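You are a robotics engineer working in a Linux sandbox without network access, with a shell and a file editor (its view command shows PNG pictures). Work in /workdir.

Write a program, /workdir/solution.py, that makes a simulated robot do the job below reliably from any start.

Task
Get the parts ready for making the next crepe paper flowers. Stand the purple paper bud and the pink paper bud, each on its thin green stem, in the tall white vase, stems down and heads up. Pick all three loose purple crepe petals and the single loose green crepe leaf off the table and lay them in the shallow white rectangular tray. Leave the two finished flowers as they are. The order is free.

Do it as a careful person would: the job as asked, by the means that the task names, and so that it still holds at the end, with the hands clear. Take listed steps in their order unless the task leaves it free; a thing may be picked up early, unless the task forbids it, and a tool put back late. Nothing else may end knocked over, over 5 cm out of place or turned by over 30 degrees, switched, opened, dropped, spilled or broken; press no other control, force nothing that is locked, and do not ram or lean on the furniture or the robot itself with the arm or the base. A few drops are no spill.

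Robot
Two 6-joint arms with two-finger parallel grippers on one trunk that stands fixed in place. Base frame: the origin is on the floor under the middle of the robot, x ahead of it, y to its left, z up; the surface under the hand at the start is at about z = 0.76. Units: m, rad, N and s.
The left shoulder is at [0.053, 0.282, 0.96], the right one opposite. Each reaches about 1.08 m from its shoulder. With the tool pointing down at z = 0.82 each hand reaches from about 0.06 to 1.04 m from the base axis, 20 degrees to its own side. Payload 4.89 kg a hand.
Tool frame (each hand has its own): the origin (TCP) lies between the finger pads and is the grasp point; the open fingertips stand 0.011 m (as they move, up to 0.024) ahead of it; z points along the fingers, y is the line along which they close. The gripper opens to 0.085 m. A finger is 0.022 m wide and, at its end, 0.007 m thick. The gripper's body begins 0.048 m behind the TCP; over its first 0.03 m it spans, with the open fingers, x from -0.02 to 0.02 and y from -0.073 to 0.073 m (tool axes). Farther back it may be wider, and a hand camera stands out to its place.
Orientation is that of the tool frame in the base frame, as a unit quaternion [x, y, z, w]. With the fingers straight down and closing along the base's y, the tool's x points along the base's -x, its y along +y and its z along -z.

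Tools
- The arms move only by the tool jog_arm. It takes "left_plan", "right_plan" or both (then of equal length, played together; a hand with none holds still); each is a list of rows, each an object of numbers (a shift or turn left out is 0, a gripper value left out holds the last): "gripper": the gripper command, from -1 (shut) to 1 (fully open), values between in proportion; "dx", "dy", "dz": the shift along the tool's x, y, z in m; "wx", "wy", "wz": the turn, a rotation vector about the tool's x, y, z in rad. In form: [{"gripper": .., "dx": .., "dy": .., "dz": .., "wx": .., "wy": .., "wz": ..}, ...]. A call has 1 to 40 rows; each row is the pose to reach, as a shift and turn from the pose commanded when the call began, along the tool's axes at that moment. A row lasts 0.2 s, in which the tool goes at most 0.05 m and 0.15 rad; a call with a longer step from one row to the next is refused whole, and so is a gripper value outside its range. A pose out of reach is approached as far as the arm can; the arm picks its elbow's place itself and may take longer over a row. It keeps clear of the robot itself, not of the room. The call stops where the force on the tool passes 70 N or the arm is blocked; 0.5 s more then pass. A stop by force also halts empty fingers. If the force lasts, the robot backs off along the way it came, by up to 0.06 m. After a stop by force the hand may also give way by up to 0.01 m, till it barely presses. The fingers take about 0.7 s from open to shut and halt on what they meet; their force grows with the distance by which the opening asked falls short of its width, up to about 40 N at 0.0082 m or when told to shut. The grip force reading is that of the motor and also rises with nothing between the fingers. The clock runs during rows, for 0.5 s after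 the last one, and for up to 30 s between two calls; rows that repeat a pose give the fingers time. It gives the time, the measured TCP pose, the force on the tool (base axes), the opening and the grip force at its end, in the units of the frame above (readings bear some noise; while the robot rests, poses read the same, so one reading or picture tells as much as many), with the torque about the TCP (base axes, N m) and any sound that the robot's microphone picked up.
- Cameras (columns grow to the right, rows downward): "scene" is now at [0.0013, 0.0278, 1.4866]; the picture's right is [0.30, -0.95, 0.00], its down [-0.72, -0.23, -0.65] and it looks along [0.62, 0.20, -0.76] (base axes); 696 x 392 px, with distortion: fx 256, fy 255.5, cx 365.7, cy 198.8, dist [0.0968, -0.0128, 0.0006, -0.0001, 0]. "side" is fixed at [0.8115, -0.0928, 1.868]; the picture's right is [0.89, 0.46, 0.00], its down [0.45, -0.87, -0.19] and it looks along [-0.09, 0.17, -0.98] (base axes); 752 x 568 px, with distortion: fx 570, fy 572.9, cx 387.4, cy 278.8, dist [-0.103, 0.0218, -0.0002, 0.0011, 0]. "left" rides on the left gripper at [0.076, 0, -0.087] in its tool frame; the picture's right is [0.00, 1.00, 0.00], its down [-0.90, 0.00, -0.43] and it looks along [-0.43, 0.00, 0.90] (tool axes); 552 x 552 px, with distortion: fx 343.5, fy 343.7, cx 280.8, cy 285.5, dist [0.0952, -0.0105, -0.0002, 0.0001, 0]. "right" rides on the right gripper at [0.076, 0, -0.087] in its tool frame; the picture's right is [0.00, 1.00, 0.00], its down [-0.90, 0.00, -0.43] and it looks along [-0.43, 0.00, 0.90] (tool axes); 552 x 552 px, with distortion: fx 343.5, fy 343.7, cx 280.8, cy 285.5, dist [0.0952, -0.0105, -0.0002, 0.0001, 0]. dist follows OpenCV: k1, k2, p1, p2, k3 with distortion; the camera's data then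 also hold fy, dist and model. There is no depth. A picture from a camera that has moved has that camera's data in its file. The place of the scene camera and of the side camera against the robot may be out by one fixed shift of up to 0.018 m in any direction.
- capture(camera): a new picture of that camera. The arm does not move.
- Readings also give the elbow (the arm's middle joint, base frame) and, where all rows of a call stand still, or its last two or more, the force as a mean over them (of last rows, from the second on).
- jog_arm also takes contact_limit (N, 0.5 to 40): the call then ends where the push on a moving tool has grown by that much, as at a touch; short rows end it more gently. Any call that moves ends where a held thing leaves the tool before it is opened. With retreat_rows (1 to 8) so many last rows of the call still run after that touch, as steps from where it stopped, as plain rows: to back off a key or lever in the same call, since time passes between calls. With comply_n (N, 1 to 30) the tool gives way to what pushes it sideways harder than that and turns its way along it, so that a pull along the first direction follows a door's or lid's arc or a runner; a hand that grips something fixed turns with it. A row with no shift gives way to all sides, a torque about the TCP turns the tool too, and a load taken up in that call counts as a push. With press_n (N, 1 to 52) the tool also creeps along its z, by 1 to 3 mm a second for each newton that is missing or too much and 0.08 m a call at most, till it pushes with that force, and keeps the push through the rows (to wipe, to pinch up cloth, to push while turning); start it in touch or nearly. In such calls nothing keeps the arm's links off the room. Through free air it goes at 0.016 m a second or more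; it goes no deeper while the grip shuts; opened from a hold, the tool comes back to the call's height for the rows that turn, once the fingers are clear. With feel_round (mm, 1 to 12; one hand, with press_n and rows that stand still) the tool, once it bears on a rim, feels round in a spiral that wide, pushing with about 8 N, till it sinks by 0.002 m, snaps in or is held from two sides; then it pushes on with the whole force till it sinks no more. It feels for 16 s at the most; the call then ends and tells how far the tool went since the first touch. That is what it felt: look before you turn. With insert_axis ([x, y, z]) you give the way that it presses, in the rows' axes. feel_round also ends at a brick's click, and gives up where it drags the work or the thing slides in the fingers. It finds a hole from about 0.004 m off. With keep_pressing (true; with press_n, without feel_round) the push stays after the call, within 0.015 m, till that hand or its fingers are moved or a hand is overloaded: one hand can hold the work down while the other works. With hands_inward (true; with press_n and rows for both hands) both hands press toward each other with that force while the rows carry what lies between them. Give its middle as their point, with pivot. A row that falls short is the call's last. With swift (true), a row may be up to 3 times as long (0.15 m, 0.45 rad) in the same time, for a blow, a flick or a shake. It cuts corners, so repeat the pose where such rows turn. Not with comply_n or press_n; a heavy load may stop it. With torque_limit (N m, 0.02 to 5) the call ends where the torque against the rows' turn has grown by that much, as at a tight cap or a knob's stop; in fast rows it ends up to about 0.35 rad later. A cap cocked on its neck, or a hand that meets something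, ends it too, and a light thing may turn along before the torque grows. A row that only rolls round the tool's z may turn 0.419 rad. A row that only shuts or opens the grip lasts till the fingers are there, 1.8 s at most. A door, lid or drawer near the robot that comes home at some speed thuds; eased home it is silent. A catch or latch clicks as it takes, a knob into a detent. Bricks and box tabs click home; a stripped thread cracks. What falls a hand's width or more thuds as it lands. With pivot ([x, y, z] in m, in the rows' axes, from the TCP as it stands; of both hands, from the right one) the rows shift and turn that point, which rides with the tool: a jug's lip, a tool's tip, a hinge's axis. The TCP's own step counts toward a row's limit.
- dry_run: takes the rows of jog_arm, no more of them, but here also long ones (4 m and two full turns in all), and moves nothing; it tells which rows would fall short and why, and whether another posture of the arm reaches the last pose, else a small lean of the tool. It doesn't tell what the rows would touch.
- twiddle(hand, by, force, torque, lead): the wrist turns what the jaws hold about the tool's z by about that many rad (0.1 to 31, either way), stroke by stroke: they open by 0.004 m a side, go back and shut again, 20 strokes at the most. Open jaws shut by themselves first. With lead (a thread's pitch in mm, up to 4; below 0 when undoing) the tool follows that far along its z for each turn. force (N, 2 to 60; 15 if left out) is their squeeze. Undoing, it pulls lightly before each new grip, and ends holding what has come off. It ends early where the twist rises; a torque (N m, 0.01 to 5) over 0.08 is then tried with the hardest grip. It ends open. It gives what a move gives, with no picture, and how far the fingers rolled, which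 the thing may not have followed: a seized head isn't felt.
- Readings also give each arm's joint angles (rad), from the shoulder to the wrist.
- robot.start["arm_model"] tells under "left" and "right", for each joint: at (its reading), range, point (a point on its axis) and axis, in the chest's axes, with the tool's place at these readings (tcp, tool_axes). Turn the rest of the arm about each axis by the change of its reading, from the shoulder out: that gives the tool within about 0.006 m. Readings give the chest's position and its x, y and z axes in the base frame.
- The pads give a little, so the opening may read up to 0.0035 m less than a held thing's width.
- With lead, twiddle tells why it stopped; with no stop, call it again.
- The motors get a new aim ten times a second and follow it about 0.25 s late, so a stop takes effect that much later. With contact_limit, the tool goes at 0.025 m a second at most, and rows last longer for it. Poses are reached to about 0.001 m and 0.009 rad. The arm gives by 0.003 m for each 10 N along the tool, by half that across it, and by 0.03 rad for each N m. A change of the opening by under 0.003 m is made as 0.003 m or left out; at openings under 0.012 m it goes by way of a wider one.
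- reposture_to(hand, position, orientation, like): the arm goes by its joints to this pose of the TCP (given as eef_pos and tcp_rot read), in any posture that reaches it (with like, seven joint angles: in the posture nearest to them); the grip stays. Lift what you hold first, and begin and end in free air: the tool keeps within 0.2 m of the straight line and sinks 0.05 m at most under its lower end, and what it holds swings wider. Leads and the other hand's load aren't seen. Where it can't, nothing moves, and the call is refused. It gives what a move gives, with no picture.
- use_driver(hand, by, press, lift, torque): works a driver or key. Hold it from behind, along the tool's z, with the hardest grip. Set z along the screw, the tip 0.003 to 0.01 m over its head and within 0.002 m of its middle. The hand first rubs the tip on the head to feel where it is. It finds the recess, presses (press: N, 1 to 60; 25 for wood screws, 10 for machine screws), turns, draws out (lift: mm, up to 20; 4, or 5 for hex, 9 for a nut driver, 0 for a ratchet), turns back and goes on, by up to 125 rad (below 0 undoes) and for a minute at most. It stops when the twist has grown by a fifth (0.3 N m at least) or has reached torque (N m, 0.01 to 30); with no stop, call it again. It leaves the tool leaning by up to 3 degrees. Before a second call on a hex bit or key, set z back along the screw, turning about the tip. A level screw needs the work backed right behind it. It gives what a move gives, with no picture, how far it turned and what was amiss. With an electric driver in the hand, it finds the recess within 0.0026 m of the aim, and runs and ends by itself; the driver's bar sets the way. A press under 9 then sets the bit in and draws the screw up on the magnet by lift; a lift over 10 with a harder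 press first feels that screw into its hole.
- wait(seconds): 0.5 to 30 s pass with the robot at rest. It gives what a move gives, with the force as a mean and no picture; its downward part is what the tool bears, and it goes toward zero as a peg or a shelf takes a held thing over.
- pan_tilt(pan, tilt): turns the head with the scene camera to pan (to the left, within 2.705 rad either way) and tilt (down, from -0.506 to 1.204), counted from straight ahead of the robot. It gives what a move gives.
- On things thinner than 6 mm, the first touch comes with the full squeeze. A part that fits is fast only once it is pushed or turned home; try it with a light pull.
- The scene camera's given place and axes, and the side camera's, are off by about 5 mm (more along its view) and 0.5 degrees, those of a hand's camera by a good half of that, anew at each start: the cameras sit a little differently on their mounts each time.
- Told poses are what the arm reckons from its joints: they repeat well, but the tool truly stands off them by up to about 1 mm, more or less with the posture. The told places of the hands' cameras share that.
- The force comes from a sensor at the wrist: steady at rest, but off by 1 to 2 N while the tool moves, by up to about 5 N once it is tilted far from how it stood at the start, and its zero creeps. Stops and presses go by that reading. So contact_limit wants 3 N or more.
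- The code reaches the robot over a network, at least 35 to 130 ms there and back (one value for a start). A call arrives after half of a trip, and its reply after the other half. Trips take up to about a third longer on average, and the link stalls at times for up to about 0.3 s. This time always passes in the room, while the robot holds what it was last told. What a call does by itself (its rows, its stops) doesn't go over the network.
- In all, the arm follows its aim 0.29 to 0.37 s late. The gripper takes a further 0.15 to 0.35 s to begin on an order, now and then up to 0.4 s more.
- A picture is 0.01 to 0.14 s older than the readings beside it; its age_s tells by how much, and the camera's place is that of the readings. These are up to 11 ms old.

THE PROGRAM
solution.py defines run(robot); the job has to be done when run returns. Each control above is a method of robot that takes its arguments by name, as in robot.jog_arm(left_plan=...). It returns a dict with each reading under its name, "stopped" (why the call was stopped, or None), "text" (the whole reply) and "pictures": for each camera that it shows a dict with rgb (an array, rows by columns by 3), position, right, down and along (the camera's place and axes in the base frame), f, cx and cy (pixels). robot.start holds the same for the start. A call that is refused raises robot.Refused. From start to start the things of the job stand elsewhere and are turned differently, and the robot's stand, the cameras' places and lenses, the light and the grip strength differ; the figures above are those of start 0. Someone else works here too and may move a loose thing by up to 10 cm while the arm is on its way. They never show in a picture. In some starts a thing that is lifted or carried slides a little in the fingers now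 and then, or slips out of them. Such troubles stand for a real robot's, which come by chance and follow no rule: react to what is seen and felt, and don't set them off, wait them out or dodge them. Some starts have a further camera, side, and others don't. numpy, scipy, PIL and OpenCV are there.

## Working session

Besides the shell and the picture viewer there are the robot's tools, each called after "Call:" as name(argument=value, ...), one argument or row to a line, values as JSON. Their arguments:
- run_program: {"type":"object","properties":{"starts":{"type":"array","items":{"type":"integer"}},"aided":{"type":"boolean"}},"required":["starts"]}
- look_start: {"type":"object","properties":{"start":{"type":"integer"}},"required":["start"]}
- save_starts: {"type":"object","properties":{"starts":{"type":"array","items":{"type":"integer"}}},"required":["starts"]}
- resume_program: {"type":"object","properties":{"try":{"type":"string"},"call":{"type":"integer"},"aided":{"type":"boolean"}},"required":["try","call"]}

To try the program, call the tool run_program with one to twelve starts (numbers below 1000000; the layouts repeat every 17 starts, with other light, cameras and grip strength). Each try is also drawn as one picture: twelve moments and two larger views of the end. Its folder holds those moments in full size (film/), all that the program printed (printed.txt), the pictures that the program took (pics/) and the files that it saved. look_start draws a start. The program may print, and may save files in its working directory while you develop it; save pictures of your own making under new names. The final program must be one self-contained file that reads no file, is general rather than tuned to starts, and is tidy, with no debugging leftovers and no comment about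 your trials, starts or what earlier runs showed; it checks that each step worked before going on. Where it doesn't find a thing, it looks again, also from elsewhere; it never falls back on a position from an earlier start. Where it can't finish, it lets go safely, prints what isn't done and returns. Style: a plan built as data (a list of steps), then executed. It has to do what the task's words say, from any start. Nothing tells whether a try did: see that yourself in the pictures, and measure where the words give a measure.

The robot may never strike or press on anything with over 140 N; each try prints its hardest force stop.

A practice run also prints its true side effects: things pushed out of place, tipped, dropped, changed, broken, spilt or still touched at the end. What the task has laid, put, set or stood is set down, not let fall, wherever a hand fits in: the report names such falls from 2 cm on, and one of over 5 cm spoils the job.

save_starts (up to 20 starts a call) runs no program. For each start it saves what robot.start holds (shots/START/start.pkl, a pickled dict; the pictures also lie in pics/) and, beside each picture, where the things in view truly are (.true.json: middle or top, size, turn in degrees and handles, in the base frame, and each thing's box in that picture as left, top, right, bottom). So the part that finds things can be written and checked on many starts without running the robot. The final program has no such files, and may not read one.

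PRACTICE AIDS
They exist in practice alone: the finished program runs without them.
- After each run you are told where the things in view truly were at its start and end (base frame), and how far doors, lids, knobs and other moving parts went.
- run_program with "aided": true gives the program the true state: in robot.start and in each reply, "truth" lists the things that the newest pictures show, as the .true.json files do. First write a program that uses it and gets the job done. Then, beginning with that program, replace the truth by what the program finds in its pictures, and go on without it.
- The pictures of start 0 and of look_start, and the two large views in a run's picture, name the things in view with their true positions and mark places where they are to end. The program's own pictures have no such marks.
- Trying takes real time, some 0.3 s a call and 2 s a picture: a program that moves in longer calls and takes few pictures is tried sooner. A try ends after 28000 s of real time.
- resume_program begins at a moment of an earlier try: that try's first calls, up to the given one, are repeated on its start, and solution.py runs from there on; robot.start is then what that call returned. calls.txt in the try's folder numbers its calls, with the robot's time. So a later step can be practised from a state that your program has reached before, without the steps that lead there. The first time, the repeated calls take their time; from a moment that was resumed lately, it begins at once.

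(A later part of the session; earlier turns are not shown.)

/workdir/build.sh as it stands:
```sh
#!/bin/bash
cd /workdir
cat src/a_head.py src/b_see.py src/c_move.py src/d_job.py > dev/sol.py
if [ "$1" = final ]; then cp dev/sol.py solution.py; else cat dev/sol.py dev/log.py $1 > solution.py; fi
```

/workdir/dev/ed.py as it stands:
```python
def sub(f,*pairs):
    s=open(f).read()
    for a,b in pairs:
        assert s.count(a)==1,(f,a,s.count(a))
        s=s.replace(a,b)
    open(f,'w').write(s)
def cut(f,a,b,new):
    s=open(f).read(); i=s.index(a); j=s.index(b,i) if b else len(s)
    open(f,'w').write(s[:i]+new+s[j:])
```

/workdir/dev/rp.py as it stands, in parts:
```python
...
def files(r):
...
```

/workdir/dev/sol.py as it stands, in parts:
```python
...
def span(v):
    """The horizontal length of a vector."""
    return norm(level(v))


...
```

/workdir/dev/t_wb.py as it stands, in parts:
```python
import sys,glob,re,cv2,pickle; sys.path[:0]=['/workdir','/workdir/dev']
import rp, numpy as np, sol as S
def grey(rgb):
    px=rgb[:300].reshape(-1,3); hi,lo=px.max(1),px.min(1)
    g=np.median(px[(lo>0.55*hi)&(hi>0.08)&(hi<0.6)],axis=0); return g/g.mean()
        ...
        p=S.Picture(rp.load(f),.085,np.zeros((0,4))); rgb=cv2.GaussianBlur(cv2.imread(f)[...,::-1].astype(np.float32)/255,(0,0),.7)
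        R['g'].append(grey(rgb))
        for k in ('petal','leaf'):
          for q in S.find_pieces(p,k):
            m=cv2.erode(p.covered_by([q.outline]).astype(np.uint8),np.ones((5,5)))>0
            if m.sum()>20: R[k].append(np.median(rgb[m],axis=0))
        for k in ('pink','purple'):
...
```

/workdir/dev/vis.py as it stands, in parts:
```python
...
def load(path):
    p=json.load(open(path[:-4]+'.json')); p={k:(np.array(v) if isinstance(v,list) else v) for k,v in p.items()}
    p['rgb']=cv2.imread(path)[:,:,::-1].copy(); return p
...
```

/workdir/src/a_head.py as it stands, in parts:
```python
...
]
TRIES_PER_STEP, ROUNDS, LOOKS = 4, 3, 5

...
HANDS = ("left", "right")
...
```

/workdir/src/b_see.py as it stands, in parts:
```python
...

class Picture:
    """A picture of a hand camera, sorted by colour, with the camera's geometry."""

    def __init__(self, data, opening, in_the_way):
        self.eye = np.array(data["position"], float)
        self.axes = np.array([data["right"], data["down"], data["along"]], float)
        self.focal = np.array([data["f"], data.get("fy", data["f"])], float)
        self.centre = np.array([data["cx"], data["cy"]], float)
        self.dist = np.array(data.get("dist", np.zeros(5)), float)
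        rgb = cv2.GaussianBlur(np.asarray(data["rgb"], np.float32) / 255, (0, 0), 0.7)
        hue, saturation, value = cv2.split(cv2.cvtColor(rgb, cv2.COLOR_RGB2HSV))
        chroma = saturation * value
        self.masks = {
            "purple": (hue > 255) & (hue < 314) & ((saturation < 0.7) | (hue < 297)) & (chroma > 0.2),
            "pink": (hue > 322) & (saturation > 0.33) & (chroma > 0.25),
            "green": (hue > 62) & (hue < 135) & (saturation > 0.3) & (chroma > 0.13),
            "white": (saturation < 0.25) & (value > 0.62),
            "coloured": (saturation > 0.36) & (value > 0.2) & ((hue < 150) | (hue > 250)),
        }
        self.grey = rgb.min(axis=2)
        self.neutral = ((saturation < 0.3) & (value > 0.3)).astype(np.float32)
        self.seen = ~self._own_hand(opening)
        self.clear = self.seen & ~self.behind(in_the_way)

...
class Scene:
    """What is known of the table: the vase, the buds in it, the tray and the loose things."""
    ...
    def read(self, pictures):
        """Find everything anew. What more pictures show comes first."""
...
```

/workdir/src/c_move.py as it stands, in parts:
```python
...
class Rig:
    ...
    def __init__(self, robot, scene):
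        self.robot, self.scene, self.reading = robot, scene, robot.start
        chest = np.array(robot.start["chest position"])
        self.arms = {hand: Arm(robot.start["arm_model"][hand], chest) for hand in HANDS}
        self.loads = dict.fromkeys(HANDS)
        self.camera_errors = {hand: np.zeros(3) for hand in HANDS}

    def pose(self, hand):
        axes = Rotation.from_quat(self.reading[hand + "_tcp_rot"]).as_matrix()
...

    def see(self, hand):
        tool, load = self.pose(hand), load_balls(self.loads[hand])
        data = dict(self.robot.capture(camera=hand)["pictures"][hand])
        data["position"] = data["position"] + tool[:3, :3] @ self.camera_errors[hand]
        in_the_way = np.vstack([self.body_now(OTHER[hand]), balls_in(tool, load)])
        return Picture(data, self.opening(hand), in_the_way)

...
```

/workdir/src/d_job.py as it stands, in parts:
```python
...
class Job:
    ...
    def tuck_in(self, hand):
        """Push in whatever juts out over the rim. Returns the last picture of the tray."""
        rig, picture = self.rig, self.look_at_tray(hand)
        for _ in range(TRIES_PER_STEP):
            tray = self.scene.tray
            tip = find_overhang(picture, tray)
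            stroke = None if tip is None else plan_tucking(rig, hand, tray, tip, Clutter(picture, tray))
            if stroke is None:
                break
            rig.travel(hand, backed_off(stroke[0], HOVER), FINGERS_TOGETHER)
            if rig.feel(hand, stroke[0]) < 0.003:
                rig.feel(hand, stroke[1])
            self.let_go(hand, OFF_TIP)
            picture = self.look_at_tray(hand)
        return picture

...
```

```bash
cd /workdir; python - <<'E'
import sys; sys.path.insert(0,'/workdir/dev')
from ed import *
sub('dev/t_wb.py',("g=[],","g=[],w=[],mag=[],"),("        R['g'].append(grey(rgb))\n","""        R['g'].append(grey(rgb))
        px=rgb[p.seen]; hi,lo=px.max(1),px.min(1); R['w'].append(px[(lo>0.75*hi)&(hi>0.55)&(hi<0.98)][::3])
        h=cv2.cvtColor(rgb,cv2.COLOR_RGB2HSV); m=cv2.erode(((h[...,0]>295)&(h[...,0]<328)&(h[...,1]>0.62)&(h[...,2]>0.25)).astype(np.uint8),np.ones((5,5)))>0
        R['mag'].append(rgb[m][::7])
"""))
E
python dev/t_wb.py; cat > /tmp/a.py <<'E'
import pickle,numpy as np,cv2
np.set_printoptions(precision=2,suppress=True,linewidth=200)
O=pickle.load(open('/tmp/wb.pkl','rb'))
hsv=lambda c:cv2.cvtColor(np.array(c,np.float32)[None],cv2.COLOR_RGB2HSV)[0]
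for o in O:
    w=np.vstack(o['w'][:2]); o['nw']=len(w); w=np.median(w/w.mean(1,keepdims=True),axis=0); o['W']=w
W=np.array([o['W'] for o in O]); print(W.mean(0),W.std(0),W.min(0),W.max(0),min(o['nw'] for o in O))
for k in('petal','purple','pink','mag'):
  for name,fn in (('raw',lambda o:1),('white',lambda o:1/o['W']),('both',lambda o:(1/o['W'])**.5*(np.array([.91,1.04,1.05])/o['g'][0])**.5)):
    h=hsv(np.vstack([np.vstack(o[k])*fn(o) for o in O if len(o[k])]))
    if k=='pink': h[:,0]=np.where(h[:,0]<100,h[:,0]+360,h[:,0])
    print(k,name,len(h),'hue',np.percentile(h[:,0],[0,2,50,98,100]),'sat',np.percentile(h[:,1],[0,2,50,98,100]))
for o in sorted(O,key=lambda o:-hsv(o['petal'])[:,0].mean() if o['petal'] else 0)[:6]:
    print(o['n'],o['cam'],'W',o['W'],'g',o['g'][0],'petal',np.mean(o['petal'],0),hsv(o['petal']).mean(0),'pink',hsv(o['pink']).mean(0) if o['pink'] else '')
E
python /tmp/a.py
```

```text
[1.02 1.01 0.97] [0.03 0.01 0.03] [0.95 0.99 0.86] [1.13 1.04 1.04] 4928
petal raw 866 hue [278.39 282.18 292.47 307.03 311.97] sat [0.37 0.42 0.53 0.6  0.65]
petal white 866 hue [274.19 283.83 287.2  292.97 298.87] sat [0.4  0.45 0.55 0.61 0.66]
petal both 866 hue [273.31 283.96 289.49 299.95 309.54] sat [0.38 0.44 0.53 0.61 0.66]
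purple raw 394 hue [278.34 282.5  292.42 305.39 310.72] sat [0.41 0.42 0.52 0.57 0.58]
purple white 394 hue [274.33 283.83 287.28 291.96 296.65] sat [0.44 0.46 0.54 0.58 0.6 ]
purple both 394 hue [273.49 284.86 289.62 300.18 305.77] sat [0.43 0.45 0.53 0.57 0.59]
pink raw 424 hue [327.33 332.9  338.4  343.06 344.94] sat [0.5  0.52 0.7  0.82 0.85]
pink white 424 hue [321.79 326.55 336.45 338.44 339.46] sat [0.47 0.51 0.7  0.82 0.85]
pink both 424 hue [321.6  328.52 337.67 340.42 340.9 ] sat [0.46 0.51 0.7  0.83 0.85]
mag raw 42550 hue [295.82 299.32 321.35 326.05 327.96] sat [0.62 0.7  0.95 0.99 1.  ]
mag white 42550 hue [284.26 287.8  319.21 324.4  330.45] sat [0.65 0.72 0.95 0.99 1.  ]
mag both 42550 hue [285.14 287.68 321.17 326.55 335.5 ] sat [0.65 0.72 0.95 0.99 1.  ]
304 right W [1.13 1.   0.87] g [1.03 1.02 0.95] petal [0.88 0.38 0.79] [311.23   0.57   0.88] pink [343.7    0.76   0.99]
172 right W [1.09 1.01 0.9 ] g [0.99 1.02 0.98] petal [0.94 0.49 0.88] [308.53   0.48   0.94] pink [340.94   0.56   1.  ]
302 right W [1.11 1.03 0.86] g [1.03 1.06 0.91] petal [1.   0.54 0.95] [306.3    0.46   1.  ] pink [342.81   0.54   1.  ]
172 left W [1.07 1.   0.93] g [0.97 1.02 1.01] petal [0.87 0.45 0.83] [304.6    0.48   0.87] pink [342.18   0.65   0.98]
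201 left W [1.08 1.01 0.91] g [0.99 1.05 0.95] petal [0.91 0.44 0.88] [303.98   0.52   0.91] pink [342.25   0.69   1.  ]
179 left W [1.08 0.99 0.94] g [0.99 1.01 1.  ] petal [0.97 0.51 0.95] [303.08   0.48   0.97] pink [341.18   0.67   1.  ]
```

```bash
cd /workdir; cat > dev/t_cast.py <<'E'
import sys,glob,re,cv2,pickle; sys.path[:0]=['/workdir','/workdir/dev']
import rp, numpy as np, sol as S
from multiprocessing import Pool
def one(a):
    d,k,b=a; t=open(d+'/log.txt').read(); F=rp.files(d)
    m=list(re.finditer(r'>> survey',t))[1]; cs=[int(c) for c in re.findall(r'#(\d+) capture',t[m.end():])[:4]]
    v=np.array(re.findall(r'find_vase \[([^\]]*)\]',t[m.end():])[0].split(),float)
    tr=np.array(re.findall(r'find_tray Tray\(middle=array\(\[([^\]]*)\]',t[m.end():])[0].split(','),float)
    P=[]
    for c in cs:
        D=rp.load(F[c][0]); D['rgb']=np.clip(D['rgb']*np.array([k,1,1/k])*b,0,255).astype(np.uint8); P.append(S.Picture(D,.085,np.zeros((0,4))))
    sc=S.Scene(); sc.read(P); s=''
    if sc.vase is None or S.span(sc.vase-v)>.01: s+='V'
    if sc.tray is None or S.span(sc.tray.middle-tr)>.01: s+='T'
    for kind,n,c in (('petal',3,'p'),('leaf',1,'l'),('purple bud',1,'u'),('pink bud',1,'k')):
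        if len(sc.loose[kind])!=n: s+=c+str(len(sc.loose[kind]))
    return s or '.'
if __name__=='__main__':
    ds=sorted(glob.glob('/workdir/runs/029*'))+sorted(glob.glob('/workdir/runs/028*'))+sorted(glob.glob('/workdir/runs/024*'))[2:7]
    print('          ',' '.join('%5s'%d[-3:] for d in ds))
    with Pool(8) as pool:
        for k,b in ((.85,1),(.92,1),(1,1),(1.05,1),(1.1,1),(1.16,1),(1,.7),(1,1.3)):
            print('%.2f %.2f '%(k,b),' '.join('%5s'%s for s in pool.map(one,[(d,k,b) for d in ds])),flush=True)
E
nproc; export OMP_NUM_THREADS=1; time python dev/t_cast.py
```

```text
2
             300   301   302   303   304   305   306   307   308   171   174   178   180   181   183   184   185   200   201   202   203   204
0.85 1.00     k0   Tu2    k2     .     .     .     . Tu2k0  VTu2     .     .   Vk0     V     .     .     .  VTk0     .     .  VTk0     .     .
0.92 1.00      .    u2     .     .     .     .     .     .     .     .     .     .     .     .     .     .     .     .     .     .     .     .
1.00 1.00      .    u2     .     .     .     .     .     .     .     .     .     .     .     .     .     .     .     .     .     .     .     .
1.05 1.00      .    u2    p2     .    p2     .     .     .     .     .     .     .     .     .     .     .     .     .     .     .     .     .
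1.10 1.00     p1    u2 p0u0k2    p1 Vp0u0     .    p1    p2     .     . VTp1u0     .     .     .     .    p2     .    p1  p0u0     .     .    p0
1.16 1.00  Vp0u0k2    p1 Vp0u0k2 Vp0u0k2 VTp0u0k2 Vp1u0k2 Vp0u0k2 Vp0k2   Tp1 Vp0u0k2 VTp0u0k2  p0u0  p0u0    p0  p0u0 VTp0u0k2  p2u0 Vp0u0k2 VTp0u0k2  p0u0 Vp1u0 VTp0u0k2
1.00 0.70      .   Vu2     V     .     V     V     V     .     T     V     V     V     V     V     .     T    VT     V     .     T     .    VT
1.00 1.30      .    u2     .     .     .     .     .     .     .     .     .     .     .     .     .     .     .     .     .     .     .     .
real	2m34.639s
user	4m44.603s
sys	0m17.836s
```

```bash
cd /workdir; cat > /tmp/a.py <<'E'
import sys,glob,re,cv2,pickle; sys.path[:0]=['/workdir','/workdir/dev']
import numpy as np
np.set_printoptions(precision=2,suppress=True,linewidth=200)
def whitest(rgb):
    px=cv2.resize(rgb,None,fx=.25,fy=.25,interpolation=cv2.INTER_AREA).reshape(-1,3)/255
    px=px[px.max(1)<0.97]; return np.median(px[np.argsort(px.min(1))[-150:]],axis=0)
out=[];seen=set()
for d in sorted(glob.glob('/workdir/runs/0[12]*'))[::-1]:
  n=d.split('start')[-1]
  for cam in ('left','right'):
    fs=sorted(glob.glob(d+'/pics/*_%s*.png'%cam),key=lambda f:int(f.split('/')[-1].split('_')[0]))[0:12]
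    if len(fs)<8 or (n,cam) in seen: continue
    seen.add((n,cam)); out.append((n,cam,np.array([whitest(cv2.imread(f)[...,::-1]) for f in fs[:8]])))
A=np.array([o[2] for o in out]); print(A.shape)
for j in range(5): print(j,'min ch',np.percentile(A[:,j].min(1),[0,2,10,50,90,100]),'R/B',np.percentile(A[:,j,0]/A[:,j,2],[0,2,10,50,90,98,100]))
best=np.array([a[np.argmax(a[:3].min(1))] for a in A]); print('best',np.percentile(best.min(1),[0,2,10,50,90,100]),np.percentile(best[:,0]/best[:,2],[0,2,10,50,90,98,100]))
for k in np.argsort(best.min(1))[:4]: print(out[k][:2],A[k,:5].tolist().__repr__()[:0],A[k,:5].round(2).tolist())
pickle.dump({o[:2]:b for o,b in zip(out,best)},open('/tmp/best.pkl','wb'))
B=pickle.load(open('/tmp/best.pkl','rb')); O=[o for o in pickle.load(open('/tmp/wb.pkl','rb')) if (o['n'],o['cam']) in B]
hsv=lambda c:cv2.cvtColor(np.array(c,np.float32)[None],cv2.COLOR_RGB2HSV)[0]
for k in('petal','purple','pink','mag','leaf'):
    h=hsv(np.vstack([np.vstack(o[k])/B[o['n'],o['cam']]*.92 for o in O if len(o[k])]))
    print(k,len(h),'hue',np.percentile(h[:,0],[0,2,50,98,100]),'sat',np.percentile(h[:,1],[0,2,50,98,100]),'val',np.percentile(h[:,2],[0,2,50,98,100]))
E
python /tmp/a.py
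```

```text
(116, 8, 3)
0 min ch [0.71 0.78 0.82 0.89 0.93 0.96] R/B [0.9  0.94 0.97 1.03 1.11 1.17 1.26]
1 min ch [0.73 0.76 0.83 0.89 0.93 0.95] R/B [0.9  0.94 0.97 1.03 1.1  1.16 1.25]
2 min ch [0.68 0.71 0.76 0.84 0.89 0.93] R/B [0.9  0.93 0.97 1.05 1.11 1.17 1.25]
3 min ch [0.73 0.77 0.84 0.91 0.94 0.96] R/B [0.91 0.94 0.97 1.03 1.1  1.18 1.25]
4 min ch [0.37 0.51 0.8  0.9  0.94 0.96] R/B [0.9  0.92 0.96 1.03 1.11 1.18 1.25]
best [0.76 0.81 0.85 0.9  0.94 0.96] [0.9  0.94 0.98 1.03 1.1  1.16 1.25]
('304', 'right')  [[0.93, 0.82, 0.74], [0.95, 0.84, 0.76], [0.95, 0.85, 0.76], [0.95, 0.84, 0.76], [0.95, 0.85, 0.76]]
('184', 'left')  [[0.77, 0.73, 0.71], [0.81, 0.77, 0.75], [0.85, 0.81, 0.76], [0.78, 0.75, 0.73], [0.78, 0.75, 0.73]]
('201', 'left')  [[0.95, 0.89, 0.8], [0.95, 0.89, 0.81], [0.9, 0.85, 0.77], [0.96, 0.9, 0.81], [0.95, 0.89, 0.8]]
('172', 'right')  [[0.95, 0.87, 0.82], [0.94, 0.87, 0.81], [0.93, 0.87, 0.82], [0.94, 0.87, 0.8], [0.96, 0.88, 0.82]]
petal 866 hue [281.74 283.81 288.79 298.27 310.18] sat [0.38 0.44 0.54 0.61 0.66] val [0.64 0.7  0.9  1.06 1.11]
purple 394 hue [282.71 283.88 288.95 296.2  310.14] sat [0.42 0.44 0.53 0.58 0.59] val [0.73 0.78 0.91 1.06 1.08]
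pink 424 hue [324.28 330.84 337.16 339.74 341.63] sat [0.48 0.52 0.7  0.82 0.85] val [0.77 0.82 0.95 1.04 1.08]
mag 42550 hue [287.66 292.71 320.1  325.06 330.71] sat [0.63 0.71 0.95 0.99 1.  ] val [0.27 0.44 0.71 0.95 1.09]
leaf 143 hue [71.87 77.78 82.76 84.96 85.12] sat [0.91 0.92 0.95 0.96 0.97] val [0.59 0.63 0.76 0.96 0.97]
```

```bash
cd /workdir; cat > /tmp/e.py <<'E'
import sys; sys.path.insert(0,'/workdir/dev')
from ed import *
sub('src/b_see.py',("(hue > 255) & (hue < 314)","(hue > 255) & (hue < 317)"),("(hue > 322) &","(hue > 319) &"),
("class Picture:",'''def whitest(rgb):
    """The colour, from 0 to 1, of the whitest things in a picture that are not overexposed."""
    pixels = cv2.resize(np.asarray(rgb, np.float32), None, fx=0.25, fy=0.25, interpolation=cv2.INTER_AREA) / 255
    pixels = pixels[pixels.max(axis=2) < 0.97]
    return np.maximum(np.median(pixels[np.argsort(pixels.min(axis=1))[-150:]], axis=0), 0.5)


class Picture:'''))
sub('src/c_move.py',("""        self.camera_errors = {hand: np.zeros(3) for hand in HANDS}
""","""        self.camera_errors = {hand: np.zeros(3) for hand in HANDS}
        self.whites = {hand: whitest(robot.start["pictures"][hand]["rgb"]) for hand in HANDS}
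"""),
("""    def see(self, hand):
""","""    def see(self, hand):
        \"\"\"A new picture, corrected for the camera's place, and for its colour cast by the whitest it has seen.\"\"\"
"""),
("""        data["position"] = data["position"] +""","""        self.whites[hand] = max(self.whites[hand], whitest(data["rgb"]), key=min)
        data["rgb"] = data["rgb"] * (0.92 / self.whites[hand])
        data["position"] = data["position"] +"""))
sub('src/a_head.py',("TRIES_PER_STEP, ROUNDS, LOOKS = 4, 3, 5","TRIES_PER_STEP, ROUNDS, LOOKS, PUSHES = 4, 3, 5, 3"))
sub('src/d_job.py',("""        for _ in range(TRIES_PER_STEP):
            tray = self""","""        for _ in range(PUSHES):
            tray = self"""))
sub('dev/t_cast.py',("    P=[]\n","    P=[]; cast=lambda im:np.clip(im*np.array([k,1,1/k])*b,0,255).astype(np.uint8)\n    W={h:max((S.whitest(cast(rp.load(F[c][0])['rgb'])) for c in F if c<=cs[-1] and h in F[c][0].split('/')[-1]),key=min) for h in S.HANDS}\n"),
("D['rgb']=np.clip(D['rgb']*np.array([k,1,1/k])*b,0,255).astype(np.uint8);","D['rgb']=cast(D['rgb'])*.92/W['left' if 'left' in F[c][0].split('/')[-1] else 'right'];"),("Pool(8)","Pool(2)"))
E
python /tmp/e.py; ./build.sh; export OMP_NUM_THREADS=1; time python dev/t_cast.py; python - <<'E'
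import pickle,glob
for f in sorted(glob.glob('/workdir/shots/*/start.pkl'))[:40]: print(sorted(pickle.load(open(f,'rb'))['pictures']) and ''.join(k[:2] for k in sorted(pickle.load(open(f,'rb'))['pictures'])),end=' ')
E
```

```text
             300   301   302   303   304   305   306   307   308   171   174   178   180   181   183   184   185   200   201   202   203   204
0.85 1.00     u2    u2     .     .     .     .     .     .     .     .     .     .     .     .     .     .     .     .     .     .     .     .
0.92 1.00      .    u2     .     .     .     .     .     .     .     .     .     .     .     .     .     .     .     .     .     .     .     .
1.00 1.00      .    u2     .     .     .     .     .     .     .     .     .     .     .     .     .     .     .     .     .     .     .     .
1.05 1.00      .    u2     .     .     .     .     .     .     .     .     .     .     .     .     .     .     .     .     .     .     .     .
1.10 1.00      .    u2     .     .     .     .     .     .     .     .     .     .     .     .     .     .     .     .     .    p2     .     .
1.16 1.00      .    u2     .     .     .     .     .     .     .     .     .     .     .     .     .     .     .     .     .     .     .     .
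1.00 0.70      .    u2     .     .     .     .     .     .     .     .     .     .     .     .     .     .     .     .     .     .     .     .
1.00 1.30      .    u2     .     .     .     .     .     .     .     .     .     .     .     .     .     .     .     .     .     .     .     .
leriscsi leriscsi leriscsi leriscsi leriscsi leriscsi leriscsi leriscsi leriscsi leriscsi leriscsi leriscsi leriscsi leriscsi leriscsi leriscsi leriscsi leriscsi leriscsi leriscsi leriscsi leriscsi leriscsi leriscsi leriscsi leriscsi leriscsi leriscsi leriscsi leriscsi leriscsi leriscsi leriscsi leriscsi leriscsi leriscsi leriscsi 
real	2m52.457s
user	5m17.751s
sys	0m4.103s
```

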